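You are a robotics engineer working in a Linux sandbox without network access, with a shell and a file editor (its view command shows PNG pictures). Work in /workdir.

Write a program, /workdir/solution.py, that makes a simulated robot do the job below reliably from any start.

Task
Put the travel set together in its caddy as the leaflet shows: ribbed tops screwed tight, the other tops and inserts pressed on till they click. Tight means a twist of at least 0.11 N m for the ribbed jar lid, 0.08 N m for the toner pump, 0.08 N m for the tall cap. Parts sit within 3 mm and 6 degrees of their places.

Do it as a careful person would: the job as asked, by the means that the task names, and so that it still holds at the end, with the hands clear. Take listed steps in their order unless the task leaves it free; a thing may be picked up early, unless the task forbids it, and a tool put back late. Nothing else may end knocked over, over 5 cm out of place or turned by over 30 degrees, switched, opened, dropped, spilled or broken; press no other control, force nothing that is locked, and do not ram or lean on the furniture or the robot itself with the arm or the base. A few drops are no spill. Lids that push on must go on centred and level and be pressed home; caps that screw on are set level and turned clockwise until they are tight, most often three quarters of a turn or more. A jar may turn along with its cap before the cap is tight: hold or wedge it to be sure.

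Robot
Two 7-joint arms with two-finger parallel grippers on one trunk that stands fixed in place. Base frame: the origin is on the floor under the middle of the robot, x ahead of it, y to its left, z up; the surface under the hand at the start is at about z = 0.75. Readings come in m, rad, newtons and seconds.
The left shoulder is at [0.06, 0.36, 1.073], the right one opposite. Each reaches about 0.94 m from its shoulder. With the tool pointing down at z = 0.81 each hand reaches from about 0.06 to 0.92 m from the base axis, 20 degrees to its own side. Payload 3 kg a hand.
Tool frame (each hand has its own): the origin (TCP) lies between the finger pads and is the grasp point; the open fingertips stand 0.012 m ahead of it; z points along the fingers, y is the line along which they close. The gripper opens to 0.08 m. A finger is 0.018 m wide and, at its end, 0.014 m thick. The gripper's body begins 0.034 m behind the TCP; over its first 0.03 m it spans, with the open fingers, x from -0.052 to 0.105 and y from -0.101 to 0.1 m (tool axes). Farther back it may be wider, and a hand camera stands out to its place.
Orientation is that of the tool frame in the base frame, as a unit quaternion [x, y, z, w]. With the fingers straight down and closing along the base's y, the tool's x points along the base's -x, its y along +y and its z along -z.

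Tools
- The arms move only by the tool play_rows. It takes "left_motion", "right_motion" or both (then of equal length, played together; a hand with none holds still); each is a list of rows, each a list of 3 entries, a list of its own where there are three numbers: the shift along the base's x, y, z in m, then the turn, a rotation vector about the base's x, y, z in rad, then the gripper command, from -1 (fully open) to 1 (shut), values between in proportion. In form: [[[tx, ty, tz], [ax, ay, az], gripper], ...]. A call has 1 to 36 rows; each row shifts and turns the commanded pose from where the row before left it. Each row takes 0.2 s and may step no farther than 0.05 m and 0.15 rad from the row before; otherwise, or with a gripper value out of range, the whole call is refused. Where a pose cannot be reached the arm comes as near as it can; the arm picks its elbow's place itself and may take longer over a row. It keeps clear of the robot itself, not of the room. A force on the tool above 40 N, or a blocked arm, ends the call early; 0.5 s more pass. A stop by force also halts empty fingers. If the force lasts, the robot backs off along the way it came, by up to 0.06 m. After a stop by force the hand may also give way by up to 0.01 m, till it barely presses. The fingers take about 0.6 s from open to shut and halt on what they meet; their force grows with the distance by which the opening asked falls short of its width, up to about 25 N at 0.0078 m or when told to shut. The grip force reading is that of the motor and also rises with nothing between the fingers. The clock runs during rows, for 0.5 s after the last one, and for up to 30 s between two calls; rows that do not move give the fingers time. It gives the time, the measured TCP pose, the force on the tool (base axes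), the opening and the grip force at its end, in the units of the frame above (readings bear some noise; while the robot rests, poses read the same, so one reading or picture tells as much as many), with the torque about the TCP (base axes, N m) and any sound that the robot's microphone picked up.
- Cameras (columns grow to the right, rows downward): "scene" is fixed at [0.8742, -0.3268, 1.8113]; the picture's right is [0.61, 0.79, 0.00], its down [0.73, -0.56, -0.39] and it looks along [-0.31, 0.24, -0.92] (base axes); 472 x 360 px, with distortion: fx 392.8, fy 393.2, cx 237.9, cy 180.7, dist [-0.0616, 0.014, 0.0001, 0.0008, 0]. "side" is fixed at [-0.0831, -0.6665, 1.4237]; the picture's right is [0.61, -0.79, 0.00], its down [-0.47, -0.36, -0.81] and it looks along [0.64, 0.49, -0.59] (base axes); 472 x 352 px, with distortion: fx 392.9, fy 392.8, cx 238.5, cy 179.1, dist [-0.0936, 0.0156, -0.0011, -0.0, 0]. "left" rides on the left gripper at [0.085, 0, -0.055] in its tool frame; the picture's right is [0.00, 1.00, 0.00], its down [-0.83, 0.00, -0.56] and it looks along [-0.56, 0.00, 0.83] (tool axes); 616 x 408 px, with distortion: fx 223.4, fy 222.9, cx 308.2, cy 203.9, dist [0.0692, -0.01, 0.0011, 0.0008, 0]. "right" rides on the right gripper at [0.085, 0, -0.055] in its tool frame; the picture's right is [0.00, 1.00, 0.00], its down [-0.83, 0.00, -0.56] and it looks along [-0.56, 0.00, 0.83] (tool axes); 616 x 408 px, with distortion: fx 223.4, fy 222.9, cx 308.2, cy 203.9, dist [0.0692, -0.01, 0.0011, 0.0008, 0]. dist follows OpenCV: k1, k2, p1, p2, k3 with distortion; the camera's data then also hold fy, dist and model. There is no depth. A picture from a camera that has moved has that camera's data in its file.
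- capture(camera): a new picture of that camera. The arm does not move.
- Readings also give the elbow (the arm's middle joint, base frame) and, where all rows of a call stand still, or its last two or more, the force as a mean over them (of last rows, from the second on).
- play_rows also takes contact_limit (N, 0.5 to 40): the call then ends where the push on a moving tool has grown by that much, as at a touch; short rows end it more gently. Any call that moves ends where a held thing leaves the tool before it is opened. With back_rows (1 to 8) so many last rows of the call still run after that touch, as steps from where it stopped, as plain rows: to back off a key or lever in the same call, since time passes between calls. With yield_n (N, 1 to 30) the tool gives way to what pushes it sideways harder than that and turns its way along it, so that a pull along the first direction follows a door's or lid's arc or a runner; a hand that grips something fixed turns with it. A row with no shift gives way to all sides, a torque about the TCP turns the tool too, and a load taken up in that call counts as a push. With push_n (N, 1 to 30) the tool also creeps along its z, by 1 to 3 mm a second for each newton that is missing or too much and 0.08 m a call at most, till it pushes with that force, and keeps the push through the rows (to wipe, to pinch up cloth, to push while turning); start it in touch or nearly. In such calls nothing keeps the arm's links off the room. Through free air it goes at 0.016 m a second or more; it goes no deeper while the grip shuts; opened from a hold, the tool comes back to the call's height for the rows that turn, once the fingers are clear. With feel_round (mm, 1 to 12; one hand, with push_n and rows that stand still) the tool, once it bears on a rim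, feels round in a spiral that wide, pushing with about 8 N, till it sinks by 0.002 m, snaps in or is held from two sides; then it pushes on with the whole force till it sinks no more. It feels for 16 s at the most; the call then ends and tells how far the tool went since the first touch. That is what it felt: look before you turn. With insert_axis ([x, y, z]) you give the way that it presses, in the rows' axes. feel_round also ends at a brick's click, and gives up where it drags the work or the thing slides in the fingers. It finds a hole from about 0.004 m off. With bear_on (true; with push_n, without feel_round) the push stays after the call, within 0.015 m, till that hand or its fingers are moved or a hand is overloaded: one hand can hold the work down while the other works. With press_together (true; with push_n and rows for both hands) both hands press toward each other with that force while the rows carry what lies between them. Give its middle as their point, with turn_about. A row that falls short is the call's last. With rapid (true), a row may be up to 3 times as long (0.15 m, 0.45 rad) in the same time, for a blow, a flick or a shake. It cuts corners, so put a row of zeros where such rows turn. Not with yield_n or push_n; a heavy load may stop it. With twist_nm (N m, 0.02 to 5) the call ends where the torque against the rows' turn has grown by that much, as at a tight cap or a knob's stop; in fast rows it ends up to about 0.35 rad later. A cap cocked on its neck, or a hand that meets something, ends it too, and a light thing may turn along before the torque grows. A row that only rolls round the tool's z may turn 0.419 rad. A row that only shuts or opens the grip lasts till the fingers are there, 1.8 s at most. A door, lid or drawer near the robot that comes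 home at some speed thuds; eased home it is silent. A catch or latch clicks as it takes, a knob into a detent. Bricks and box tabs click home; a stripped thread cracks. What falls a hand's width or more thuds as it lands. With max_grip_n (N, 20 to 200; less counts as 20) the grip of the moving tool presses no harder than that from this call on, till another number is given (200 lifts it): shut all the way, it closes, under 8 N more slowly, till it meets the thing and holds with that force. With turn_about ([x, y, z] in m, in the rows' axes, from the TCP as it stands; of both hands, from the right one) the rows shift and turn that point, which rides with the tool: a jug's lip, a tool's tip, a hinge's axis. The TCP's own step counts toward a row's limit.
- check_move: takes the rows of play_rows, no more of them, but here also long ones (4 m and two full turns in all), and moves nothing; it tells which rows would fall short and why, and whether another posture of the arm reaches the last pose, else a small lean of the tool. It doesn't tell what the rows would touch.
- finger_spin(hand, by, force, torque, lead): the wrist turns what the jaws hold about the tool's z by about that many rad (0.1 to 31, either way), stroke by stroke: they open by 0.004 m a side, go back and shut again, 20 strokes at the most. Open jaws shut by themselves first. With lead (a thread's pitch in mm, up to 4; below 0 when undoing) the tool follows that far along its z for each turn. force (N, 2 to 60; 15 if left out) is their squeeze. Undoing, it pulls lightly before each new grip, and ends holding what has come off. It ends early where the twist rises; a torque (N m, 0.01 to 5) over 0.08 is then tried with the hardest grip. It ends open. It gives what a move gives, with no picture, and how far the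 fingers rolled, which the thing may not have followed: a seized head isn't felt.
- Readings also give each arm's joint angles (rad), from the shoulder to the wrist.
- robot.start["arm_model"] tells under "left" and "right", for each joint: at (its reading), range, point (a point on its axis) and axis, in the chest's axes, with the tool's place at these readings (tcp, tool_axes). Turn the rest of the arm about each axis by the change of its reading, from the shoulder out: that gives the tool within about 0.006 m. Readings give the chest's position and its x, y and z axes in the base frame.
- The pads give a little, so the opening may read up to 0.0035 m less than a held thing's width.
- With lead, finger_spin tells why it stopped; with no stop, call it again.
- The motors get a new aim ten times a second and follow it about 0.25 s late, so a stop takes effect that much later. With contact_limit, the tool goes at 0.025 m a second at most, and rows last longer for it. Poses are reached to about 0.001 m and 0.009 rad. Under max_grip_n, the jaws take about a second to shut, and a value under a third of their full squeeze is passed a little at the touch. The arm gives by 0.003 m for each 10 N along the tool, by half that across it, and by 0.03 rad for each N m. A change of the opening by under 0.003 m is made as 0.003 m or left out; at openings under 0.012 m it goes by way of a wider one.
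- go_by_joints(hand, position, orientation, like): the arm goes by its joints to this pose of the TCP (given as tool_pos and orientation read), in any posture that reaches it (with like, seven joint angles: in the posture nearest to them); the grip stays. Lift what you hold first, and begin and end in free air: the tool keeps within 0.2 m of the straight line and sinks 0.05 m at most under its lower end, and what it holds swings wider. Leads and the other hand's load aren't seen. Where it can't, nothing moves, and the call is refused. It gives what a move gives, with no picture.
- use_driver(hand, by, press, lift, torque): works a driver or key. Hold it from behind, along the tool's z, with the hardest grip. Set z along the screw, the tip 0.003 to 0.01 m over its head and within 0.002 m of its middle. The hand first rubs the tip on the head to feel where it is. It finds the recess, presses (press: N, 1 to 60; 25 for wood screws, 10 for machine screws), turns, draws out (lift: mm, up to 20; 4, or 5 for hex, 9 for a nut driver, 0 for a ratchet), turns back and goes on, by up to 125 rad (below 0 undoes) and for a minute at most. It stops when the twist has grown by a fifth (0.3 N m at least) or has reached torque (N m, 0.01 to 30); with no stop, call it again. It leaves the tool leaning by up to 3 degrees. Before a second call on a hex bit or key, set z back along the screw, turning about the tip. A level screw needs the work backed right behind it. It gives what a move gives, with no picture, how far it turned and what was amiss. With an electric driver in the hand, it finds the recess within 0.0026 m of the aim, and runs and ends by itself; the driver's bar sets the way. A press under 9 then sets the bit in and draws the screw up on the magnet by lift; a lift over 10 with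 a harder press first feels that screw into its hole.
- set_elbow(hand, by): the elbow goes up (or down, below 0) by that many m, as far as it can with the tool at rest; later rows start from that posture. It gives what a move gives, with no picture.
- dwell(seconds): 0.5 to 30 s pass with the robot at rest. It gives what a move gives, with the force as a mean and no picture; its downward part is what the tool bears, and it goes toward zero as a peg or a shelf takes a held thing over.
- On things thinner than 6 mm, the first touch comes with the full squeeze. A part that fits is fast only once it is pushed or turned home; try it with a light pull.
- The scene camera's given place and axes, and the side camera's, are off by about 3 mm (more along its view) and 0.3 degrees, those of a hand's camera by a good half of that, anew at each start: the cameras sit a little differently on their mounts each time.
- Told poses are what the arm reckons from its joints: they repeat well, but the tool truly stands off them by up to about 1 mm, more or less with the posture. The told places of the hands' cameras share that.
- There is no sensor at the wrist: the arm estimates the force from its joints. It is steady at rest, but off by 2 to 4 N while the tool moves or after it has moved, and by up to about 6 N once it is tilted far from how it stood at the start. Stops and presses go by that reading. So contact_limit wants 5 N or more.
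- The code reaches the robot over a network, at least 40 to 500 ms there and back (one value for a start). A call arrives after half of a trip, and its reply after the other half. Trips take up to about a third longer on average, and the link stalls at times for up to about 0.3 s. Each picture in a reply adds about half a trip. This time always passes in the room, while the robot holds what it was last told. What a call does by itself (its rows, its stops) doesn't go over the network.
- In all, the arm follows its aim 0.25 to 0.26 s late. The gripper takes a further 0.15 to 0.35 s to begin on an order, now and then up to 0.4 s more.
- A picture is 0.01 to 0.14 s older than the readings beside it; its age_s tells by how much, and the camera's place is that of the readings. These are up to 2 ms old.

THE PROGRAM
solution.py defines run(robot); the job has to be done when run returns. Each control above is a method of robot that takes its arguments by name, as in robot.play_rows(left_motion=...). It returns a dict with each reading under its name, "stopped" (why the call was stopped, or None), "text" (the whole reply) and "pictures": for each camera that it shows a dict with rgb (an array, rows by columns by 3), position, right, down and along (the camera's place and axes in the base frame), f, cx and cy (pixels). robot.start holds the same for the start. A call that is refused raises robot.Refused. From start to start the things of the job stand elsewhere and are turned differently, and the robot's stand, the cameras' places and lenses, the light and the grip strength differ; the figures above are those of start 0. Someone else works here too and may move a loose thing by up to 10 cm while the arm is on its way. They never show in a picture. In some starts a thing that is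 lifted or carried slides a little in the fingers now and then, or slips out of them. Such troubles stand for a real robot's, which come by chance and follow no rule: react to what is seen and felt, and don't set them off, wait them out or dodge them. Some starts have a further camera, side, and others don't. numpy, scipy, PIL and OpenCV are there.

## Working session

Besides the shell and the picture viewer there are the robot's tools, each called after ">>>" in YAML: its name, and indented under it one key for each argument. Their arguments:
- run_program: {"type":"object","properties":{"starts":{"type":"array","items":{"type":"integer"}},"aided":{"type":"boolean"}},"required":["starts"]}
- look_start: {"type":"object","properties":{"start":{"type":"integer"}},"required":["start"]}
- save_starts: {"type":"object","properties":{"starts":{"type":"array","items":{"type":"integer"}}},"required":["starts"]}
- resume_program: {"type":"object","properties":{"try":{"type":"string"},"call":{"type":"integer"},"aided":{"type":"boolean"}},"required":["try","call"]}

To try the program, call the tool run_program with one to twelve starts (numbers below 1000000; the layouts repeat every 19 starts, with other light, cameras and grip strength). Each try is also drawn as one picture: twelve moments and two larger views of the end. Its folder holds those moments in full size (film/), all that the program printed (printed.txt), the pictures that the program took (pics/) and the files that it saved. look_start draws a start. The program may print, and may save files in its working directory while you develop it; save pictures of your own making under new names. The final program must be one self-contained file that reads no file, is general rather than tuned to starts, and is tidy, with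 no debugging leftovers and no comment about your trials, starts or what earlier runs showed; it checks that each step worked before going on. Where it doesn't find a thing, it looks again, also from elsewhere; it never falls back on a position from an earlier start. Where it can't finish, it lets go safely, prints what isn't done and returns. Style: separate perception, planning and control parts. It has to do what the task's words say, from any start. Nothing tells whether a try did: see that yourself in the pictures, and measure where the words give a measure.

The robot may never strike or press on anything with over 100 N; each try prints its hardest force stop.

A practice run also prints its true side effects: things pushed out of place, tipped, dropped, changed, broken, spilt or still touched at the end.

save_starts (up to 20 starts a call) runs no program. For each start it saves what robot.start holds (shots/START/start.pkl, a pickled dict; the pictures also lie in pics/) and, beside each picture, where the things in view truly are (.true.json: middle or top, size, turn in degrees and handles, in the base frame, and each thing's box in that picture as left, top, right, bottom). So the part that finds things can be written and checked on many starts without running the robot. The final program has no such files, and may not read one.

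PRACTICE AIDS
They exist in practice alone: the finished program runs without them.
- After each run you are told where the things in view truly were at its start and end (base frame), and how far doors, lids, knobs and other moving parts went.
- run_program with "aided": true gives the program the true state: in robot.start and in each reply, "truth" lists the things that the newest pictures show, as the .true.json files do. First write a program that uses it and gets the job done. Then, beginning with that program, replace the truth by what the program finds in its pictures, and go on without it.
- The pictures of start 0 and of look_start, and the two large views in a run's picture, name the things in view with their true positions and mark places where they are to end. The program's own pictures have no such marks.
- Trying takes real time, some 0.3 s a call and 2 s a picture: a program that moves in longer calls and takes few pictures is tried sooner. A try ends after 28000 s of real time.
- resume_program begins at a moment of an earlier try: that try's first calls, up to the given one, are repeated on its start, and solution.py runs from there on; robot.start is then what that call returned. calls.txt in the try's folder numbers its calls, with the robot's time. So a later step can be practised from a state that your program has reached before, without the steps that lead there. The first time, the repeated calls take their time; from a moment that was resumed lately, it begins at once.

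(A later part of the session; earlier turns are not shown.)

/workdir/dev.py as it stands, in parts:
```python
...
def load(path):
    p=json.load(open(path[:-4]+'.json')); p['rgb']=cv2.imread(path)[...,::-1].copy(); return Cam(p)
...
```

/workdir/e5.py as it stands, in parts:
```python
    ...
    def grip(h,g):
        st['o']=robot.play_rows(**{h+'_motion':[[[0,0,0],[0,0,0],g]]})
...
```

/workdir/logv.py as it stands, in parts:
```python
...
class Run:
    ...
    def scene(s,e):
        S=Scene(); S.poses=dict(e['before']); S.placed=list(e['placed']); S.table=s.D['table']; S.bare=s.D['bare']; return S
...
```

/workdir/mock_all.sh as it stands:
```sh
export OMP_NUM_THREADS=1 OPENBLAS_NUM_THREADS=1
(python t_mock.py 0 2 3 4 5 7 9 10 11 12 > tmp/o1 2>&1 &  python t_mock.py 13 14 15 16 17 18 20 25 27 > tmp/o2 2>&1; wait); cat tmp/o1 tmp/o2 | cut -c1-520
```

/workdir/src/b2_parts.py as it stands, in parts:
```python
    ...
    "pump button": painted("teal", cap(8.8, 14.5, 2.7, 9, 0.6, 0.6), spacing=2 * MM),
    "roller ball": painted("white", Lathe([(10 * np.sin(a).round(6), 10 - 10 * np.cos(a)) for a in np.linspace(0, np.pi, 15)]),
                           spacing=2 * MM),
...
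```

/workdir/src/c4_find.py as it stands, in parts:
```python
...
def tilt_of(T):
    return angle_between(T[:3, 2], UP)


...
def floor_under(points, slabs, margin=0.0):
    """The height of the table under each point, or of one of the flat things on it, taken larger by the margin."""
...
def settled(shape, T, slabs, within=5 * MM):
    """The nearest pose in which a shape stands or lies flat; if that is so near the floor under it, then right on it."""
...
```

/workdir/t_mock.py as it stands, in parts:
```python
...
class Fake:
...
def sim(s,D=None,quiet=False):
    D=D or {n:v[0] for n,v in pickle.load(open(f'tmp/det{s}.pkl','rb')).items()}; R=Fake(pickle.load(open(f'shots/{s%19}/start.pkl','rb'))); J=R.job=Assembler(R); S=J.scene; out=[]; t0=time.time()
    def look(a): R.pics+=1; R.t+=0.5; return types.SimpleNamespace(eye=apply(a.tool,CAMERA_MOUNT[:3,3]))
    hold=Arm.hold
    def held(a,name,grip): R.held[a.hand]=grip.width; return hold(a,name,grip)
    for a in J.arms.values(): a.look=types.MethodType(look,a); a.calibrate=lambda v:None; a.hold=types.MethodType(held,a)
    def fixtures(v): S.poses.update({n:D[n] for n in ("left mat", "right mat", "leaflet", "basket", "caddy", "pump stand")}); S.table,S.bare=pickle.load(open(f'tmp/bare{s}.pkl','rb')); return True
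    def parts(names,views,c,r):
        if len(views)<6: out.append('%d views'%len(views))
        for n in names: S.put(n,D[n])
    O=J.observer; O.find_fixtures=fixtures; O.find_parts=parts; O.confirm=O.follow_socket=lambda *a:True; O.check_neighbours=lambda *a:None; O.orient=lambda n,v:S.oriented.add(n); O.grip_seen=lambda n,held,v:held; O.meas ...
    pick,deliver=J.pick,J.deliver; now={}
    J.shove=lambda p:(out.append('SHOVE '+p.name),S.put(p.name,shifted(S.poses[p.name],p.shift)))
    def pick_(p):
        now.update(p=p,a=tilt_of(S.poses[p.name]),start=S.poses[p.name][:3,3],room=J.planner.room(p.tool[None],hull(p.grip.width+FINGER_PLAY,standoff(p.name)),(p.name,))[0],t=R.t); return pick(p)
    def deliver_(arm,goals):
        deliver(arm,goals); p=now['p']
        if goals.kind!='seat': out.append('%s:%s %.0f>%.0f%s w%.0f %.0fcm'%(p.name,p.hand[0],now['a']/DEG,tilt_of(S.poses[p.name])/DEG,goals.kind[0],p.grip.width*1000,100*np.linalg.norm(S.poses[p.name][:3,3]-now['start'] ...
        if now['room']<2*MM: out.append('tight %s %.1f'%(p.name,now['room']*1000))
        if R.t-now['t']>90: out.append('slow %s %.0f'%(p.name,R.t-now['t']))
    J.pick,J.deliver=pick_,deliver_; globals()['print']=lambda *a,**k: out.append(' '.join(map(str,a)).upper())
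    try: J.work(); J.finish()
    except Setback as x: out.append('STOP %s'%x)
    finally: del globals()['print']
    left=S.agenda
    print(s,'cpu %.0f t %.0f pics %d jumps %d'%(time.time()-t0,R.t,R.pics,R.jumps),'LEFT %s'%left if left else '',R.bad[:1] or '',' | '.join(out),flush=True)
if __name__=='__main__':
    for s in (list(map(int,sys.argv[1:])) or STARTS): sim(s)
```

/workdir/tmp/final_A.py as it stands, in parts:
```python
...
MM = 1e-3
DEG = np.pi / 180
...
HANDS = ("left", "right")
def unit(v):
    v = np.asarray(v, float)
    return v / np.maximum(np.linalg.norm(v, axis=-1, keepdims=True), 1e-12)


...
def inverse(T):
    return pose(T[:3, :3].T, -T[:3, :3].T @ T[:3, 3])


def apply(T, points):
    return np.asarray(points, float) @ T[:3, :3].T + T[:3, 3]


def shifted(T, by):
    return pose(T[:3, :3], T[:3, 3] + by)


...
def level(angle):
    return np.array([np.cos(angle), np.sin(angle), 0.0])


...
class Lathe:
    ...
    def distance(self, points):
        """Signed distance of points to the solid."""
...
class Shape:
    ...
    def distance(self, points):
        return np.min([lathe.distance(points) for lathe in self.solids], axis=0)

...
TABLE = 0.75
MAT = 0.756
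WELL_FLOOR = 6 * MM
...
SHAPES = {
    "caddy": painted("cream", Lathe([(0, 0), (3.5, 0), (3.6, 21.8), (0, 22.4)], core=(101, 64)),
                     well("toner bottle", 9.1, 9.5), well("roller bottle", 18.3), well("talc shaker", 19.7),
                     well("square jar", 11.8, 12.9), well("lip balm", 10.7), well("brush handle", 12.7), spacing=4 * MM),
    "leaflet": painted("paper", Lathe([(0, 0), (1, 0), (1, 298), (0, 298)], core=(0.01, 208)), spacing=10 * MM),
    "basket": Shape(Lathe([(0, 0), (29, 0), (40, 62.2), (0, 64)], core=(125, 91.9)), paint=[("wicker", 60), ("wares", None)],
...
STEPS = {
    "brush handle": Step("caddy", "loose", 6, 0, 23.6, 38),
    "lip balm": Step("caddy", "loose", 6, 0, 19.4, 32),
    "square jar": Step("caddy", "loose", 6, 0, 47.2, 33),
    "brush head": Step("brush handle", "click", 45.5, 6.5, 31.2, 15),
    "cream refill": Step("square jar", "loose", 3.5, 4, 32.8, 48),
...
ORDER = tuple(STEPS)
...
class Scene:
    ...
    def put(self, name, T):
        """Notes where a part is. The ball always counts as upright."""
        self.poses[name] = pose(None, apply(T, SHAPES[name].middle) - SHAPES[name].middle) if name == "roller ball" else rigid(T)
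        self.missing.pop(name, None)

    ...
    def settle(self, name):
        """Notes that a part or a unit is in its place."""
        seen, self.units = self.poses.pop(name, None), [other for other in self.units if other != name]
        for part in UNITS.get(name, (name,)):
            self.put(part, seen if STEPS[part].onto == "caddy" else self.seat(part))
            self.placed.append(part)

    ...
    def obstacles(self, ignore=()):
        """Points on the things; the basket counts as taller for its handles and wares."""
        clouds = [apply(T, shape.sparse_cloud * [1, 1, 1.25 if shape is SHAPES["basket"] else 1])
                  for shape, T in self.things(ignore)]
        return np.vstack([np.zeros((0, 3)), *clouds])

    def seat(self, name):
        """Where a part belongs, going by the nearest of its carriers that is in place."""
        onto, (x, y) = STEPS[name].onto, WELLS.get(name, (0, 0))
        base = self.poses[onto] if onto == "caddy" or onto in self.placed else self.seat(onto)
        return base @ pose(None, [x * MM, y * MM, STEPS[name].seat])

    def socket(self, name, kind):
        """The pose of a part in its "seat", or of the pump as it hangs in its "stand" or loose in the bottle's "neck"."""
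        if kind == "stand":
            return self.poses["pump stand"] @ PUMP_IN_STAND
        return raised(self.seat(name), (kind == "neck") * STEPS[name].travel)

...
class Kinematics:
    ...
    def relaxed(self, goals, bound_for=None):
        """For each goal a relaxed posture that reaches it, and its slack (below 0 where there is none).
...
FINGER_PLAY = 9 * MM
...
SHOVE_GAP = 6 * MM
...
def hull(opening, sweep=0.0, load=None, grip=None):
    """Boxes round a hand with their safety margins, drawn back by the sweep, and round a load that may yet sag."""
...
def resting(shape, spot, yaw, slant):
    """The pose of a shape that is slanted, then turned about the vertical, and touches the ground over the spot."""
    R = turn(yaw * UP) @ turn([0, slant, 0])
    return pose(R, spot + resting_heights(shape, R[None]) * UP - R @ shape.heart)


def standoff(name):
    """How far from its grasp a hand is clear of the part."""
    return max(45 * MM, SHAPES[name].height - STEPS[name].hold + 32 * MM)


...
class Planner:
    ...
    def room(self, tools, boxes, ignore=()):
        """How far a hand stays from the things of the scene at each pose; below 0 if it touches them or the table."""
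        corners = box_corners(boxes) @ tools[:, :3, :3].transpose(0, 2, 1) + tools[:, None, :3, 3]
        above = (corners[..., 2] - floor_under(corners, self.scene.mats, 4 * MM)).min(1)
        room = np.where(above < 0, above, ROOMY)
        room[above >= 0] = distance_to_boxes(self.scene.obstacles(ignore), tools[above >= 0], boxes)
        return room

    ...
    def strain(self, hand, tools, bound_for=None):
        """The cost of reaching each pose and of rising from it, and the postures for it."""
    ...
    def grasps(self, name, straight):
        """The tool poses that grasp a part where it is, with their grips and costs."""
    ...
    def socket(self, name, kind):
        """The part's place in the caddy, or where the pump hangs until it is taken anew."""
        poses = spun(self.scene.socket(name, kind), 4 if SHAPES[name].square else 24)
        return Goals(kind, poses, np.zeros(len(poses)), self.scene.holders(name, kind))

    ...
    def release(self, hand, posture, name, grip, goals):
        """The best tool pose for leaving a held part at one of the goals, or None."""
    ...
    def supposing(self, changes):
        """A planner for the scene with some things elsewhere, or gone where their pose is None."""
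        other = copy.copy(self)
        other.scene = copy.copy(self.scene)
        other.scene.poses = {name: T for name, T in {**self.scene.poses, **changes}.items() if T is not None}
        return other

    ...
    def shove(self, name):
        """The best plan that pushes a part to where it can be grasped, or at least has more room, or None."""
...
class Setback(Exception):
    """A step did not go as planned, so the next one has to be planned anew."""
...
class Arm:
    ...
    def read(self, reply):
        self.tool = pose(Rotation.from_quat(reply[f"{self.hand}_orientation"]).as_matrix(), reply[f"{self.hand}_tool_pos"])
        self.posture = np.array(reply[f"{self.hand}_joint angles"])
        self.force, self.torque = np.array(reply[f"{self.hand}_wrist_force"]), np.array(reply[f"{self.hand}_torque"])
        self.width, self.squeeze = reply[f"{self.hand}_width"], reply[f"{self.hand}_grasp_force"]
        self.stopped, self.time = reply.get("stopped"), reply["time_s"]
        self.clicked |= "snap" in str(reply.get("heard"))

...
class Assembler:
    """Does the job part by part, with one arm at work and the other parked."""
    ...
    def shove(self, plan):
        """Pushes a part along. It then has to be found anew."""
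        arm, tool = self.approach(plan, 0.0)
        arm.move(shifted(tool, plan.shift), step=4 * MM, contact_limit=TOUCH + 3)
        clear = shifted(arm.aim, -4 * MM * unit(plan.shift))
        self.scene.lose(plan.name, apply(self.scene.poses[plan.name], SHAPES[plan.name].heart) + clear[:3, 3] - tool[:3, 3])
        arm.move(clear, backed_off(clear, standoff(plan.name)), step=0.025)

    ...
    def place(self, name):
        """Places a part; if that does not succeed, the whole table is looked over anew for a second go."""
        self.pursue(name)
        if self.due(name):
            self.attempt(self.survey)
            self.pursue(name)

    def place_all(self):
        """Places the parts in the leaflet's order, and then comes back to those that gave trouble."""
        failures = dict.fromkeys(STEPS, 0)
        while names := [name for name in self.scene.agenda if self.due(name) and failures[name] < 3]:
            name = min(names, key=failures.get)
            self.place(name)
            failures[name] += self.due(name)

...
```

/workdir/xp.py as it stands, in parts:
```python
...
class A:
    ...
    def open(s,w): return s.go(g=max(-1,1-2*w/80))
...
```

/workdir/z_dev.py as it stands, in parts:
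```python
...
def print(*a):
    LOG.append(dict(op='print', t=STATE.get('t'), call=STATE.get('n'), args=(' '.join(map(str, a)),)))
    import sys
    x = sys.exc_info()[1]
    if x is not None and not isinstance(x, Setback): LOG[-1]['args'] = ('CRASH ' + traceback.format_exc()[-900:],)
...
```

View /workdir/tmp/a.png

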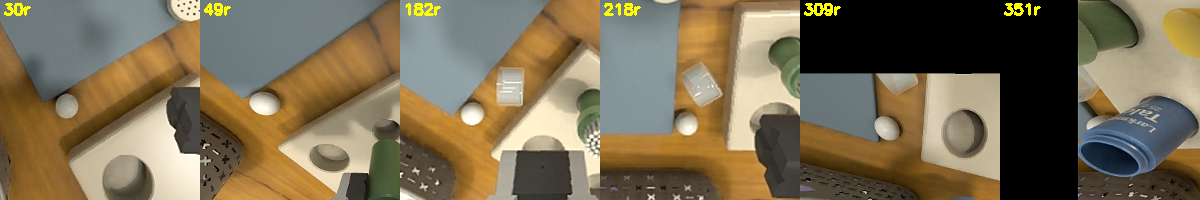

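```bash
cd /workdir && cat > t_109.py <<'E'
import sys; sys.argv=sys.argv[:1]
exec(open('t_mock.py').read().split("if __name__")[0])
def planner(s,D,placed):
    R=Fake(pickle.load(open(f'shots/{s%19}/start.pkl','rb'))); J=Assembler(R); S=J.scene
    S.table,S.bare=pickle.load(open(f'tmp/bare{s}.pkl','rb'))
    for n,T in D.items():
        if n in STEPS: S.put(n,T)
        else: S.poses[n]=T
    for n in placed: S.put(n,S.seat(n)); S.settle(n)
    return J.planner
def report(P,name):
    out=[]
    for st in (True,False):
        tools,kinds,costs=P.grasps(name,st)
        if len(tools):
            tot=np.min([P.strain(h,tools)[0] for h in HANDS],0)+costs; ok=np.isfinite(tot)
            rooms=np.array([P.room(T[None],hull(k.width+FINGER_PLAY,standoff(name)),(name,))[0] for T,k in zip(tools[ok],kinds[ok])])
            out.append('%d/%d room %.1f'%(ok.sum(),len(tools),rooms.max(initial=-1)*1000))
        else: out.append('none')
    return out
if __name__=='__main__':
  D={n:v[0] for n,v in pickle.load(open('tmp/det14.pkl','rb')).items()}
  for k in (0,1,2,3,4,6,8,9,10,11):
    P=planner(14,D,ORDER[:k]); print(k,ORDER[k-1],report(P,'roller ball'))
  P=planner(14,D,ORDER[:8])
  for n in P.scene.poses:
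    if n!='roller ball' and 'mat' not in n and np.linalg.norm(P.scene.poses[n][:3,3]-D['roller ball'][:3,3])<0.26: print(n,report(P.supposing({n:None}),'roller ball'))
  p=P.shove('roller ball'); print(p and (p.hand,p.shift))
E
python t_109.py; cat src/b3_gripper.py; sed -n 1,72p src/b2_parts.py | tail -40
```

```text
0 narrow cover ['2/2 room 0.4', '2/2 room 0.4']
1 brush handle ['2/2 room 0.4', '2/2 room 0.4']
2 lip balm ['2/2 room 0.4', '2/2 room 0.4']
3 square jar ['2/2 room 0.4', '2/2 room 0.4']
4 brush head ['1/1 room 0.1', '1/1 room 0.1']
6 wide cover ['1/1 room 0.1', '1/1 room 0.1']
8 jar lid ['1/1 room 0.1', '1/1 room 0.1']
9 talc shaker ['none', 'none']
10 roller bottle ['none', 'none']
11 toner bottle ['none', 'none']
basket ['58/58 room 15.0', '56/56 room 15.0']
caddy ['8/8 room 10.9', '1/1 room 0.1']
talc shaker ['1/1 room 0.1', '1/1 room 0.1']
tall cap ['1/1 room 0.1', '1/1 room 0.1']
talc cap ['1/1 room 0.1', '1/1 room 0.1']
sifter ['1/1 room 0.1', '1/1 room 0.1']
brush handle ['1/1 room 0.1', '1/1 room 0.1']
lip balm ['1/1 room 0.1', '1/1 room 0.1']
square jar ['1/1 room 0.1', '1/1 room 0.1']
brush head ['1/1 room 0.1', '1/1 room 0.1']
cream refill ['1/1 room 0.1', '1/1 room 0.1']
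wide cover ['1/1 room 0.1', '1/1 room 0.1']
balm cap ['1/1 room 0.1', '1/1 room 0.1']
jar lid ['1/1 room 0.1', '1/1 room 0.1']
('right', array([-0.04,  0.  ,  0.  ]))
PAD_MIDDLE = 3 * MM


def gripper_boxes(opening):
    """Lower and upper corners of boxes that make up a gripper, in its tool frame; the two fingertips come first."""
    half = opening / MM / 2
    finger = [(-9, half, -7, 9, half + 14, 12), (-10, half + 7, -20, 10, half + 22, -7), (-11, half + 3, -34, 11, half + 27, -20)]
    boxes = [box for x0, y0, z0, x1, y1, z1 in finger for box in ((x0, y0, z0, x1, y1, z1), (x0, -y1, z0, x1, -y0, z1))]
    boxes += [(-21, -101, -105, 21, 101, -34), (-32, -32, -107, 32, 32, -60), (-52, -17, -80, -21, 17, -43),
              (75, -16, -82, 110, 16, -48), (30, -16, -100, 100, 16, -72), (-44, -44, -160, 44, 44, -107),
              (-28, -90, -150, 28, 0, -110)]
    return np.array(boxes, float).reshape(-1, 2, 3) * MM


TABLE = 0.75
MAT = 0.756
WELL_FLOOR = 6 * MM
WELL_PLAY = 5.3 * DEG  # how far a square bottle can turn in its well, either way
WELLS = {"toner bottle": (-68, 34), "roller bottle": (0, 34), "talc shaker": (68, 34),
         "square jar": (-68, -34), "lip balm": (0, -34), "brush handle": (68, -34)}

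SHAPES = {
    "caddy": painted("cream", Lathe([(0, 0), (3.5, 0), (3.6, 21.8), (0, 22.4)], core=(101, 64)),
                     well("toner bottle", 9.1, 9.5), well("roller bottle", 18.3), well("talc shaker", 19.7),
                     well("square jar", 11.8, 12.9), well("lip balm", 10.7), well("brush handle", 12.7), spacing=4 * MM),
    "leaflet": painted("paper", Lathe([(0, 0), (1, 0), (1, 298), (0, 298)], core=(0.01, 208)), spacing=10 * MM),
    "basket": Shape(Lathe([(0, 0), (29, 0), (40, 62.2), (0, 64)], core=(125, 91.9)), paint=[("wicker", 60), ("wares", None)],
                    spacing=10 * MM),
    "mat": painted("mat", Lathe([(0, 0), (1, 0), (1, 6), (0, 6)], core=(118.2, 133.3)), spacing=8 * MM),
    "pump stand": painted("mat", tube(0, 61, 13.3, 5.8, 5)),
    "square jar": painted("maroon", body(23.6, 10.9, 31.9, 0.9, 0.5), tube(28, 40.7, 19.5, 16.9, 33)),
    "toner bottle": painted("teal", body(17.4, 7.1, 71.5, 0.8, 0.3), tube(70, 83.6, 9.1, 7.2, 75)),
    "jar lid": painted("pink", cap(23.8, 23, 21, 20, 0.3, 0.3)),
    "talc shaker": painted("navy", body(18.9, 0, 55.4, 0.6, 2.6), tube(54, 65.2, 15.3, 13.5, 59)),
    "roller bottle": painted("orange", body(17.2, 0, 55.4, 0.9, 0.3), tube(52, 64.6, 13.1, 11.1, 57)),
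    "tall cap": painted("peach", cap(17.2, 37, 15, 33, 1.9, 1.1)),
    "talc cap": painted("sky", cap(18.7, 21.3, 16.3, 19, 0.8, 1)),
    "cream refill": Shape(body(16.4, 0, 46.8, 1.6, 0.3), paint=[("white", 46), ("pink", None)]),
    "brush handle": painted("green", body(11.8, 0, 45.5, 0.5, 0.8), tube(43, 53.8, 2.5, 0.1, 50)),
    "brush head": Shape(steps((15.9, 8.5), (13.6, 12.5), (12.1, 24.1)), paint=[("green", 14), ("bristle", None)]),
    "lip balm": Shape(body(9.7, 0, 32.2, 0.9, 0.8), steps((8.1, 43.9), (6.7, 49)), paint=[("yellow", 46), ("wax", None)]),
    "toner pump": painted("white", steps((1.8, 44.7), (4.3, 57.9), (13.6, 74.1), (10.8, 79.6), (2.2, 89))),
    "sifter": painted("cream", steps((12.8, 5.3), (15.9, 14.7))),
    "balm cap": painted("yellow", cap(10.2, 23, 8.8, 20, 0.6), spacing=2 * MM),
    "pump button": painted("teal", cap(8.8, 14.5, 2.7, 9, 0.6, 0.6), spacing=2 * MM),
    "roller ball": painted("white", Lathe([(10 * np.sin(a).round(6), 10 - 10 * np.cos(a)) for a in np.linspace(0, np.pi, 15)]),
                           spacing=2 * MM),
    "ball holder": painted("grey", steps((10.3, 10)), tube(7.3, 19.7, 12.9, 10.5, 12), spacing=2 * MM),
    "wide cover": Shape(cap(15.8, 25.2, 14.6, 20, 0.4), paint=[("haze", 22), ("frost", None)]),
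    "narrow cover": Shape(cap(13, 24.7, 12.1, 22, 0.4), paint=[("haze", 24), ("frost", None)]),
}
SHAPES["left mat"] = SHAPES["right mat"] = SHAPES["mat"]
```

```bash
cd /workdir && ls t_*.py | tr '\n' ' '; sed -n 1,194p src/b1_shapes.py | grep -n "def \|class " ; grep -n "def " src/c3_search.py src/c4_find.py src/a_geometry.py | cut -c1-150
```

```text
6:class Lathe:
15:    def __init__(self, profile, core=(0, 0), centre=(0, 0), hollow=False):
24:    def perimeter(self, radius, spacing):
37:    def distance(self, points):
52:    def surface(self, spacing):
71:    def filled(self):
78:    def lifted(self, by):
81:    def rims(self, spacing):
93:    def limbs(self, eye, spacing):
116:class Shape:
119:    def __init__(self, *lathes, paint, spacing=2.5 * MM):
135:    def skin(self, spacing):
144:    def sparse_skin(self):
148:    def sparse_cloud(self):
153:    def width(self, height, within):
157:    def distance(self, points):
160:    def gapes(self, radius):
165:    def hides(self, points, eye, margin=-0.2 * MM, step=1.0 * MM, skip=0.8 * MM):
180:    def edges(self, eye):
src/c3_search.py:5:def colour_gain(views):
src/c3_search.py:14:def likeness(tones, material):
src/c3_search.py:26:def raster(area, cell, border=0.0):
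src/c3_search.py:34:def around(point, reach, bounds=None):
src/c3_search.py:43:def by_rays(view, test):
src/c3_search.py:51:def view_depth(view):
src/c3_search.py:58:def looks_onto(view, table):
src/c3_search.py:62:    def test(rays):
src/c3_search.py:69:def find_table(views):
src/c3_search.py:83:    def __init__(self, views, table, ground=("wood", "mat")):
src/c3_search.py:89:    def explain(self, shape, T):
src/c3_search.py:104:    def votes(self, shape):
src/c3_search.py:114:    def lookup(self, k, points):
src/c3_search.py:123:    def score(self, shape, votes, R, hearts, swell=1.0):
src/c3_search.py:138:    def spots(self, shape, votes, area, heights, count):
src/c3_search.py:159:def resting_heights(shape, R):
src/c3_search.py:164:def climb(evidence, shape, votes, R, places, floors, tumbling, random):
src/c4_find.py:12:def tilt_of(T):
src/c4_find.py:16:def lies(T):
src/c4_find.py:20:def upright(T, pivot=np.zeros(3)):
src/c4_find.py:24:def flipped(shape, T):
src/c4_find.py:28:def aligned(shape, T, like):
src/c4_find.py:35:def apart(shape, A, B):
src/c4_find.py:41:def attitudes(shape):
src/c4_find.py:50:def floor_under(points, slabs, margin=0.0):
src/c4_find.py:63:def unrest(shape, T, slabs):
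src/c4_find.py:71:def coverage(evidence, shape, T):
src/c4_find.py:77:def judged(evidence, shape, votes, fit):
src/c4_find.py:88:def candidates(evidence, shape, votes, spots, floors, axes, tumbling, random):
src/c4_find.py:99:def find_standing(shape, evidence, area, yaws, random, lean=0.0):
src/c4_find.py:113:def settled(shape, T, slabs, within=5 * MM):
src/c4_find.py:122:def fit_loose(shape, T, views, others, slabs, reaches=(5, 4, 3, 3, 2, 2)):
src/c4_find.py:135:def openness(shape, T, views, others, end):
src/c4_find.py:149:def find_loose(name, evidence, area, floors, others, slabs, random):
src/c4_find.py:154:    def rated(T):
src/a_geometry.py:28:def unit(v):
src/a_geometry.py:33:def turn(rotvec):
src/a_geometry.py:37:def rotvec_of(R):
src/a_geometry.py:41:def pose(R=None, p=(0, 0, 0)):
src/a_geometry.py:49:def rigid(T):
src/a_geometry.py:54:def inverse(T):
src/a_geometry.py:58:def apply(T, points):
src/a_geometry.py:62:def shifted(T, by):
src/a_geometry.py:66:def raised(T, by):
src/a_geometry.py:70:def backed_off(T, by):
src/a_geometry.py:74:def spun(T, count):
src/a_geometry.py:79:def turned_about(T, rotvec, pivot):
src/a_geometry.py:84:def swing(a, b):
src/a_geometry.py:92:def angle_between(a, b):
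src/a_geometry.py:96:def turn_between(A, B):
src/a_geometry.py:100:def differ(A, B):
src/a_geometry.py:104:def heading(v):
src/a_geometry.py:108:def level(angle):
src/a_geometry.py:112:def wrapped(angle, period=2 * np.pi):
src/a_geometry.py:116:def pointing_down(yaw=0.0, lean=0.0):
src/a_geometry.py:121:def blend(A, B, t):
```

```bash
cd /workdir && cat t_mock2.py; sed -n 1,120p src/c4_find.py; cat t_slips2.py | head -40
```

```text
from t_mock import *
for s in map(int,sys.argv[1:]):
    D={n:v[0] for n,v in pickle.load(open(f'tmp/det{s}.pkl','rb')).items()}
    for n in ('wide cover','narrow cover'):
        h=apply(D[n],SHAPES[n].heart); D[n]=resting(SHAPES[n],h*[1,1,0]+floor_under(h,[(SHAPES['mat'],D[m]) for m in ('left mat','right mat')])*UP,0,np.pi)
    sim(s,D)
LOOSE_ORDER = (*UNITS, "square jar", "toner bottle", "jar lid", "talc shaker", "roller bottle", "tall cap", "talc cap",
               "cream refill", "brush handle", "brush head", "lip balm", "toner pump", "sifter", "balm cap", "pump button",
               "roller ball", "ball holder", "wide cover", "narrow cover")
CREDIBLE, CONVINCING, PLAIN = 1.1, 1.4, 2.0
LOW, HIGH = (TABLE, MAT), (TABLE + 20 * MM, TABLE + 23 * MM)  # floors: the table or a mat, and the top of the caddy
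CADDY_YAWS = np.arange(8) * np.pi / 8
LEAFLET_LEAN = 31 * DEG
STAND_ON_MAT = pose(None, [88 * MM, 101 * MM, 6 * MM])
PUMP_IN_STAND = pose(None, [0, 0, 3.5 * MM])


def tilt_of(T):
    return angle_between(T[:3, 2], UP)


def lies(T):
    return abs(T[2, 2]) < 0.7


def upright(T, pivot=np.zeros(3)):
    return turned_about(T, swing(T[:3, 2], UP), apply(T, pivot))


def flipped(shape, T):
    return turned_about(T, np.pi * T[:3, 0], apply(T, shape.heart))


def aligned(shape, T, like):
    """The pose turned about the shape's own axis to be as like the other as its symmetry allows."""
    R = T[:3, :3].T @ like[:3, :3]
    angle = np.arctan2(R[1, 0] - R[0, 1], R[0, 0] + R[1, 1])
    return T @ pose(turn((angle - shape.square * wrapped(angle, np.pi / 2)) * UP))


def apart(shape, A, B):
    """How far the shape's two ends are from each other's places at two poses."""
    ends = [np.zeros(3), 2 * shape.middle]
    return float(np.linalg.norm(apply(A, ends) - apply(B, ends), axis=1).max())


def attitudes(shape):
    """A spread of the ways in which a loose part may lean, lie or stand on its head."""
    slender = shape.height > 4 * shape.half_width
    tilts = [(15, 4), (60, 6), (90, 20 if slender else 10), (180, shape.height < 3 * shape.half_width)]
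    spins = [0, 45 * DEG] if shape.square else [0]
    return [turn(way * UP) @ turn([0, tilt * DEG, 0]) @ turn(spin * UP) for tilt, count in tilts
            for way in np.arange(count) * 2 * np.pi / max(count, 1) for spin in spins[:2 if tilt < 30 else 1]]


def floor_under(points, slabs, margin=0.0):
    """The height of the table under each point, or of one of the flat things on it, taken larger by the margin."""
    floor = np.full(np.shape(points)[:-1], TABLE)
    for shape, T in slabs:
        (slab, *wells), local = shape.lathes, apply(inverse(T), points)[..., :2]
        top = np.where((np.abs(local) < slab.core + slab.radius + margin).all(-1), shape.height, 0)
        for well in wells:
            from_core = np.linalg.norm(np.maximum(np.abs(local - well.centre) - well.core, 0), axis=-1)
            top[from_core < well.profile[-1, 0] - margin] = WELL_FLOOR
        floor = np.maximum(floor, TABLE + top)
    return floor


def unrest(shape, T, slabs):
    """How far a pose would have a thing sink into what it rests on, or float above it."""
    cloud = apply(T, shape.cloud)
    sunk = (floor_under(cloud, slabs, -4 * MM) - cloud[:, 2]).max()
    afloat = (cloud[:, 2] - floor_under(cloud, slabs, 4 * MM)).min()
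    return max(sunk - 2 * MM, afloat - 2 * MM, 0.0)


def coverage(evidence, shape, T):
    """From 1 where the pictures show the shape's colours at that pose to -1 where they show ground; 0 if it is hidden."""
    (total,), (seen,) = evidence.score(shape, evidence.votes(shape), T[None, :3, :3], apply(T, shape.heart)[None])
    return float(total / max(seen, 0.5))


def judged(evidence, shape, votes, fit):
    """Adds what a fit is worth: by its edges, and by how well the colours fill its outline and stop there."""
    R, heart = fit.pose[None, :3, :3], apply(fit.pose, shape.heart)[None]
    (total,), (seen,) = evidence.score(shape, votes, R, heart)
    (wide_total,), (wide_seen,) = evidence.score(shape, votes, R, heart, 1.5)
    beyond = (wide_total - total) / max(wide_seen - seen, 0.1)
    fill = float(total / max(seen, 0.1) - max(beyond + 0.2, 0))
    fit.worth = fill * min(seen, 1.3) ** 0.5 + 1.5 * fit.support
    return fit


def candidates(evidence, shape, votes, spots, floors, axes, tumbling, random):
    """The few distinct poses near the spots that cover the shape's colours best."""
    places, axes = map(np.array, zip(*itertools.product(spots, axes)))
    found = []
    for T in climb(evidence, shape, votes, axes, places, floors, tumbling, random):
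        marks = apply(T, [np.zeros(3), 2 * shape.middle, [shape.radius * shape.square, 0, 0]])
        if all(np.abs(marks - other).max() > 0.25 * shape.half_width for _, other in found):
            found.append((T, marks))
    return [T for T, _ in found[:4]]


def find_standing(shape, evidence, area, yaws, random, lean=0.0):
    """Finds a large thing that stands on the table at about one of the yaws."""
    votes = evidence.votes(shape)
    axes = [turn(yaw * UP) @ turn([0, lean, 0]) for yaw in yaws]
    spots = [spot for _, spot in evidence.spots(shape, votes, area, [TABLE + shape.heart[2] * np.cos(lean)], 3)]
    spots += [spots[0] + 0.3 * shape.half_width * level(way * np.pi / 2)[:2] for way in range(4)]
    poses = [raised(T, TABLE - T[2, 3]) for T in candidates(evidence, shape, votes, spots, LOW, axes, False, random)]
    if shape is SHAPES["caddy"]:
        poses += [T @ pose(turn(np.pi * UP)) for T in poses]
    tie = stiffness([10 * MM, 10 * MM, 0.5 * MM], [0.001, 0.001, 0.1])
    fits = [judged(evidence, shape, votes, fit_pose(shape, T, evidence.views, tie, (), (14, 10, 7, 5, 3, 2))) for T in poses]
    return max(fits, key=lambda fit: fit.worth, default=None)


def settled(shape, T, slabs, within=5 * MM):
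    """The nearest pose in which a shape stands or lies flat; if that is so near the floor under it, then right on it."""
    up, heart = T[2, :3], apply(T, shape.heart)
    side = level(heading(up) - shape.square * wrapped(heading(up), np.pi / 2))
    T = turned_about(T, swing(T[:3, :3] @ max(UP, -UP, side, key=lambda way: way @ up), UP), heart)
    rise = floor_under(heart, slabs) + resting_heights(shape, T[None, :3, :3])[0] - heart[2]
    return raised(T, rise * (abs(rise) < within))

import pickle,glob,collections
C=collections.Counter(); L=[]
for d in sorted(glob.glob('runs/03[1-9]_start*')+glob.glob('runs/04*_start*')):
    r=d.split('/')[1].replace('start','').lstrip('0')
    if r in ('33_44','33_46') or r.startswith(('37','39')): continue
    if glob.glob(d+'/log.pkl'): P=[e['args'][0] for e in pickle.load(open(d+'/log.pkl','rb'))['log'] if e['op']=='print']
    else: P=open(d+'/printed.txt').read().split('\n')
    s=[p[13:].split(' slipped')[0] for p in P if 'slipped' in p]
    C.update(s); L.append((r,s))
print(C,len(L)); print([x for x in L if x[1]])
```

```bash
cd /workdir && cat > t_drop.py <<'E'
"""Planner-only runs of the job after a part has been dropped somewhere near its way.  python t_drop.py lo hi | s1,s2,..."""
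import sys; ARGS=sys.argv[1:]; sys.argv=sys.argv[:1]
exec(open('t_mock.py').read().split("if __name__")[0])
import copy,os
LAY=[0,2,3,4,5,7,9,10,11,12,13,14,15,16,17,18,20,25,27]
def job(s):
    D={n:v[0] for n,v in pickle.load(open(f'tmp/det{s}.pkl','rb')).items()}
    R=Fake(pickle.load(open(f'shots/{s%19}/start.pkl','rb'))); J=Assembler(R); S=J.scene
    S.table,S.bare=pickle.load(open(f'tmp/bare{s}.pkl','rb'))
    for n,T in D.items():
        if n in STEPS: S.put(n,T)
        else: S.poses[n]=T
    J.out=[]; J.snaps=[]; J.survey=lambda:True; J.free_hands=lambda:None; J.n=0
    def carry_out(p):
        J.n+=1
        if isinstance(p,Shove):
            J.out.append('SHOVE %s %s'%(p.name,(p.shift*1000).round().astype(int)[:2])); S.put(p.name,settled(SHAPES[p.name],shifted(S.poses[p.name],p.shift-SHOVE_GAP*unit(p.shift)),S.slabs,np.inf) if abs(tilt_of(S.poses[p.name])%(np.pi/2)-np.pi/4)>0.7 else shifted(S.poses[p.name],p.shift)); return
        if hasattr(S,'take_out') and p.name not in S.poses: raise SystemExit('x')
        a=tilt_of(S.poses[p.name]); start=S.poses[p.name]; q=J.planner.kinematics[p.hand].relaxed(p.tool)[0][0]
        snap=(copy.deepcopy(S.__dict__),p.name,start)
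        del S.poses[p.name]
        tool=J.planner.release(p.hand,q,p.name,p.grip,J.planner.socket(p.name,p.goals.kind) if p.goals.kind!='floor' else p.goals)
        if tool is None: S.put(p.name,start); J.out.append('NO RELEASE '+p.name); raise Setback('no release')
        T=tool@p.grip.pose; J.snaps.append((*snap,T))
        S.put(p.name,settled(SHAPES[p.name],T,S.mats,np.inf) if p.goals.kind=='floor' else T)
        if p.goals.kind=='seat':
            S.settle(p.name); J.out.append('+'+p.name.split()[-1][:4]) if J.verbose else 0
        else: J.out.append('%s:%s %.0f>%.0f%s'%(p.name,p.hand[0],a/DEG,tilt_of(S.poses[p.name])/DEG,p.goals.kind[0]))
    J.carry_out=carry_out; J.verbose=False
    def attempt(f,*a):
        try: return f(*a)
        except Setback as x: return None
    J.attempt=attempt
    return J
def snaps(s):
    f=f'tmp/snaps{s}.pkl'
    if not os.path.exists(f):
        J=job(s); J.place_all(); assert not J.scene.agenda; pickle.dump(J.snaps,open(f,'wb'))
    return pickle.load(open(f,'rb'))
def scenario(seed):
    rng=np.random.default_rng(seed); s=LAY[seed%19]; L=snaps(s); state,name,A,B=L[rng.integers(len(L))]
    J=job(s); S=J.scene; S.__dict__.update(copy.deepcopy(state)); shape=SHAPES[name]; obs=S.obstacles((name,))
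    def fine(T,gap=0.5*MM):
        cloud=apply(T,shape.sparse_cloud); f=floor_under(cloud,S.slabs)
        return shape.distance(apply(inverse(T),obs)).min()>gap and (f<cloud[:,2]+0.5*MM).all() and cv2.pointPolygonTest(S.table.astype(np.float32),apply(T,shape.heart)[:2].tolist(),True)>0.03 and all(sh.filled_at(apply(inverse(U),apply(T,shape.heart)[None])) for sh,U in ())
    def on(spot,yaw,tilt): spot=np.r_[spot[:2],floor_under(spot,S.slabs,0)]; return resting(shape,spot,yaw,tilt)
    for _ in range(500):
        spot=A[:3,3]+rng.random()*(B[:3,3]-A[:3,3])+rng.normal(0,0.035,3)
        stub=shape.height<2.6*shape.half_width
        tilt=rng.choice([0,np.pi/2,np.pi],p=[0.35,0.5,0.15] if stub else [0.15,0.85,0]) if name!='roller ball' else 0
        yaw=rng.uniform(0,2*np.pi); T=on(spot,yaw,tilt)
        inb=np.abs(apply(inverse(S.poses['basket']),spot)[:2]); 
        if not fine(T) or abs(floor_under(spot,S.slabs)-(TABLE+WELL_FLOOR))<1e-5 and floor_under(spot,S.mats)==TABLE or (inb<[0.165,0.135]).all() or spot[0]>S.poses['leaflet'][0,3]-0.01 and abs(spot[1]-S.poses['leaflet'][1,3])<0.22: continue
        if (tilt==np.pi/2 and not shape.square or name=='roller ball') and rng.random()<0.7:
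            way=level(yaw+np.pi/2)
            for _ in range(int(rng.uniform(0,0.15)/0.002)):
                U=shifted(T,0.002*way)
                if not fine(U): break
                h=apply(U,shape.heart); low=apply(U,shape.cloud)[:,2].min()
                if floor_under(h,S.slabs)<low-MM:
                    for k in range(30):
                        V=on(h+k*0.002*way,yaw,tilt)
                        if fine(V): break
                    U=V
                    if not fine(U) or floor_under(apply(U,shape.heart),S.mats)==TABLE and floor_under(apply(U,shape.heart),S.slabs)==MAT: break
                T=U
        break
    S.put(name,T); return J,s,name,T
def trial(seed,verbose=False):
    t0=time.time(); J,s,name,T=scenario(seed); J.verbose=verbose; J.place_all(); left=J.scene.agenda
    print(seed,'L%d'%s,name,(apply(T,SHAPES[name].heart)*1000).round().astype(int),round(tilt_of(T)/DEG),'cpu %.0f'%(time.time()-t0),'LEFT %s'%left if left else 'ok',' | '.join(J.out)[:400],flush=True)
if __name__=='__main__':
    for seed in (range(*map(int,ARGS)) if len(ARGS)>1 else eval(ARGS[0]+',')): trial(seed,len(ARGS)==1)
E
export OMP_NUM_THREADS=1 OPENBLAS_NUM_THREADS=1; (timeout 560 python t_drop.py 0 10 > tmp/d1 2>&1 & timeout 560 python t_drop.py 10 19 > tmp/d2 2>&1; wait); cat tmp/d1 tmp/d2 | cut -c1-260
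```

```text
0 L0 roller ball [ 525 -320  766] 0 cpu 15 ok 
1 L2 roller bottle [576  76 773] 90 cpu 20 ok roller bottle:l 90>0f | toner pump:r 89>0s
2 L3 tall cap [ 364 -410  773] 90 cpu 37 ok tall cap:r 90>0f | narrow cover:l 91>90f | narrow cover:r 90>0f
3 L4 talc cap [ 614 -415  775] 90 cpu 44 ok talc cap:r 90>0f
4 L5 toner pump [551 113 770] 90 cpu 83 ok toner pump:r 90>0s
5 L7 toner pump [589 239 770] 90 cpu 31 ok toner pump:l 90>90f | toner pump:r 90>0s | talc cap:r 0>0f
6 L9 roller bottle [432 134 773] 90 cpu 99 ok roller bottle:l 90>0f | sifter:r 0>0f | toner pump:l 89>90f | toner pump:r 90>0s
7 L10 tall cap [ 404 -152  767] 90 cpu 24 ok tall cap:l 90>0f
8 L11 toner pump [570 420 764] 90 cpu 55 ok toner pump:l 90>0s
10 L13 toner pump [393 256 817] 0 cpu 26 ok 
11 L14 square jar [602  59 778] 180 cpu 47 ok square jar:r 180>90f | square jar:r 90>0f | roller ball:r 0>0f | ball holder:l 15>0f | toner pump:l 88>0s
12 L15 toner pump [526 163 770] 90 cpu 33 ok toner pump:l 90>0n | pump button:l 0>0f | narrow cover:l 15>0f
13 L16 pump button [544 378 765] 90 cpu 26 ok pump button:l 90>90f | pump button:l 90>0f
14 L17 lip balm [ 513 -387  766] 90 cpu 51 ok lip balm:r 90>90f | lip balm:r 90>0f | balm cap:l 87>0f | toner pump:r 89>0s
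15 L18 tall cap [ 481 -187  767] 90 cpu 18 ok tall cap:l 90>0f
16 L20 sifter [ 546 -163  766] 90 cpu 25 ok sifter:r 90>90f | sifter:r 90>0f | toner pump:l 89>90f | toner pump:l 90>0s
17 L25 talc cap [ 488 -361  775] 90 cpu 67 ok talc cap:r 90>0f | narrow cover:l 89>0f
18 L27 tall cap [ 541 -298  773] 90 cpu 45 ok tall cap:r 90>90f | tall cap:r 90>0f | narrow cover:l 89>0f
```

```bash
cd /workdir && python - <<'E'
s=open('t_drop.py').read()
s=s.replace("J.verbose=verbose; J.place_all(); left=J.scene.agenda","""J.verbose=verbose; place=J.place
    class Done(Exception): pass
    def place_(n):
        place(n); S=J.scene
        if name in S.placed and set(S.placed)==set(ORDER[:len(S.placed)]) and all(name in o or o[0]=='+' for o in J.out): raise Done()
    J.place=place_
    try: J.place_all(); left=J.scene.agenda
    except Done: left=[]""")
open('t_drop.py','w').write(s)
E
export OMP_NUM_THREADS=1 OPENBLAS_NUM_THREADS=1; cp -r src tmp/src_ctx14; (timeout 570 python t_drop.py 19 200 > tmp/d1 2>&1 & timeout 570 python t_drop.py 200 400 > tmp/d2 2>&1; wait); cat tmp/d1 tmp/d2 | wc -l;  cat tmp/d1 tmp/d2 | grep -v " ok " | cut -c1-300; cat tmp/d1 tmp/d2 | grep " ok " | grep SHOVE| cut -c1-260
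```

```text
55
Traceback (most recent call last):
  File "/workdir/t_drop.py", line 80, in <module>
    for seed in (range(*map(int,ARGS)) if len(ARGS)>1 else eval(ARGS[0]+',')): trial(seed,len(ARGS)==1)
                                                                               ~~~~~^^^^^^^^^^^^^^^^^^^
  File "/workdir/t_drop.py", line 70, in trial
    t0=time.time(); J,s,name,T=scenario(seed); J.verbose=verbose; place=J.place
                               ~~~~~~~~^^^^^^
  File "/workdir/t_drop.py", line 41, in scenario
    rng=np.random.default_rng(seed); s=LAY[seed%19]; L=snaps(s); state,name,A,B=L[rng.integers(len(L))]
                                                       ~~~~~^^^
  File "/workdir/t_drop.py", line 38, in snaps
    J=job(s); J.place_all(); assert not J.scene.agenda; pickle.dump(J.snaps,open(f,'wb'))
                                    ^^^^^^^^^^^^^^^^^^
AssertionError
208 L27 tall cap [ 594 -250  768] 0 cpu 16 LEFT ['tall cap'] narrow cover:l 89>0f
Traceback (most recent call last):
  File "/workdir/t_drop.py", line 80, in <module>
    for seed in (range(*map(int,ARGS)) if len(ARGS)>1 else eval(ARGS[0]+',')): trial(seed,len(ARGS)==1)
                                                                               ~~~~~^^^^^^^^^^^^^^^^^^^
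  File "/workdir/t_drop.py", line 70, in trial
    t0=time.time(); J,s,name,T=scenario(seed); J.verbose=verbose; place=J.place
                               ~~~~~~~~^^^^^^
  File "/workdir/t_drop.py", line 41, in scenario
    rng=np.random.default_rng(seed); s=LAY[seed%19]; L=snaps(s); state,name,A,B=L[rng.integers(len(L))]
                                                       ~~~~~^^^
  File "/workdir/t_drop.py", line 38, in snaps
    J=job(s); J.place_all(); assert not J.scene.agenda; pickle.dump(J.snaps,open(f,'wb'))
                                    ^^^^^^^^^^^^^^^^^^
AssertionError
210 L2 wide cover [ 552 -233  766] 90 cpu 15 ok SHOVE wide cover [ 18 -11] | SHOVE wide cover [ 31 -19] | wide cover:r 90>0f
```

```bash
cd /workdir && ls tmp/snaps*; cat > t_x.py <<'E'
exec(open('t_drop.py').read().split("if __name__")[0])
J=job(12); J.verbose=True; J.place_all(); print(J.scene.agenda,J.out)
E
sed -i 's/^exec(open(.t_mock.py.).read().split("if __name__")\[0\])/exec(open("t_mock.py").read().split("if __na"+"me__")[0])/' t_drop.py; python t_x.py; python t_mock.py 12
```

```text
tmp/snaps0.pkl
tmp/snaps10.pkl
tmp/snaps11.pkl
tmp/snaps13.pkl
tmp/snaps14.pkl
tmp/snaps15.pkl
tmp/snaps16.pkl
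tmp/snaps17.pkl
tmp/snaps18.pkl
tmp/snaps2.pkl
tmp/snaps20.pkl
tmp/snaps25.pkl
tmp/snaps27.pkl
tmp/snaps3.pkl
tmp/snaps4.pkl
tmp/snaps5.pkl
tmp/snaps7.pkl
tmp/snaps9.pkl
['toner pump', 'pump button', 'narrow cover'] ['+hand', '+balm', '+jar', '+head', '+refi', '+cove', '+cap', '+lid', '+shak', 'roller bottle:l 68>0f', '+bott', '+bott', '+sift', '+hold', 'toner pump:l 84>90f', 'toner pump:l 90>90f', 'toner pump:l 90>90f', 'toner pump:l 90>90f', 'toner pump:l 90>90f', 'toner pump:l 90>90f', 'toner pump:l 90>90f', 'toner pump:l 90>90f', 'toner pump:l 90>90f', 'toner pump:l 90>90f', 'toner pump:l 90>90f', 'toner pump:l 90>90f', 'toner pump:l 90>90f', 'toner pump:l 90>90f', 'toner pump:l 90>90f', 'toner pump:l 90>90f', 'toner pump:l 90>90f', 'toner pump:l 90>90f', 'toner pump:l 90>90f', 'toner pump:l 90>90f', 'toner pump:l 90>90f', 'toner pump:l 90>90f', 'toner pump:l 90>90f', 'toner pump:l 90>90f', 'toner pump:l 90>90f', 'toner pump:l 90>90f', 'toner pump:l 90>90f', 'toner pump:l 90>90f', '+cap', '+ball', '+cap', 'toner pump:l 90>90f', 'toner pump:l 90>90f', 'toner pump:l 90>90f', 'toner pump:l 90>90f', 'toner pump:l 90>90f', 'toner pump:l 90>90f', 'toner pump:l 90>90f', 'toner pump:l 90>90f', 'toner pump:l 90>90f', 'toner pump:l 90>90f', 'toner pump:l 90>90f', 'toner pump:l 90>90f', 'toner pump:l 90>90f', 'toner pump:l 90>90f', 'toner pump:l 90>90f', 'toner pump:l 90>90f', 'toner pump:l 90>90f', 'toner pump:l 90>90f', 'toner pump:l 90>90f', 'toner pump:l 90>90f', 'toner pump:l 90>90f', 'toner pump:l 90>90f', 'toner pump:l 90>90f', 'toner pump:l 90>90f', 'toner pump:l 90>90f', 'toner pump:l 90>90f', 'toner pump:l 90>90f', 'toner pump:l 90>90f', 'toner pump:l 90>90f', 'toner pump:l 90>90f', 'toner pump:l 90>90f', 'toner pump:l 90>90f', 'toner pump:l 90>90f', 'toner pump:l 90>90f',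 'toner pump:l 90>90f', 'toner pump:l 90>90f', 'toner pump:l 90>90f', 'toner pump:l 90>90f', 'toner pump:l 90>90f', 'toner pump:l 90>90f', 'toner pump:l 90>90f', 'toner pump:l 90>90f', 'toner pump:l 90>90f', 'toner pump:l 90>90f', 'toner pump:l 90>90f', 'toner pump:l 90>90f', 'toner pump:l 90>90f', 'toner pump:l 90>90f', 'toner pump:l 90>90f', 'toner pump:l 90>90f', 'toner pump:l 90>90f', 'toner pump:l 90>90f', 'toner pump:l 90>90f', 'toner pump:l 90>90f', 'toner pump:l 90>90f', 'toner pump:l 90>90f']
12 cpu 22 t 936 pics 117 jumps 7   tight balm cap 0.5 | roller bottle:l 68>0f w34 15cm | tight roller bottle 0.7 | toner pump:l 84>90f w27 16cm | toner pump:l 90>90f w27 5cm | toner pump:l 90>0s w27 22cm | slow toner pump 94 | THE TRAVEL SET IS COMPLETE.
```

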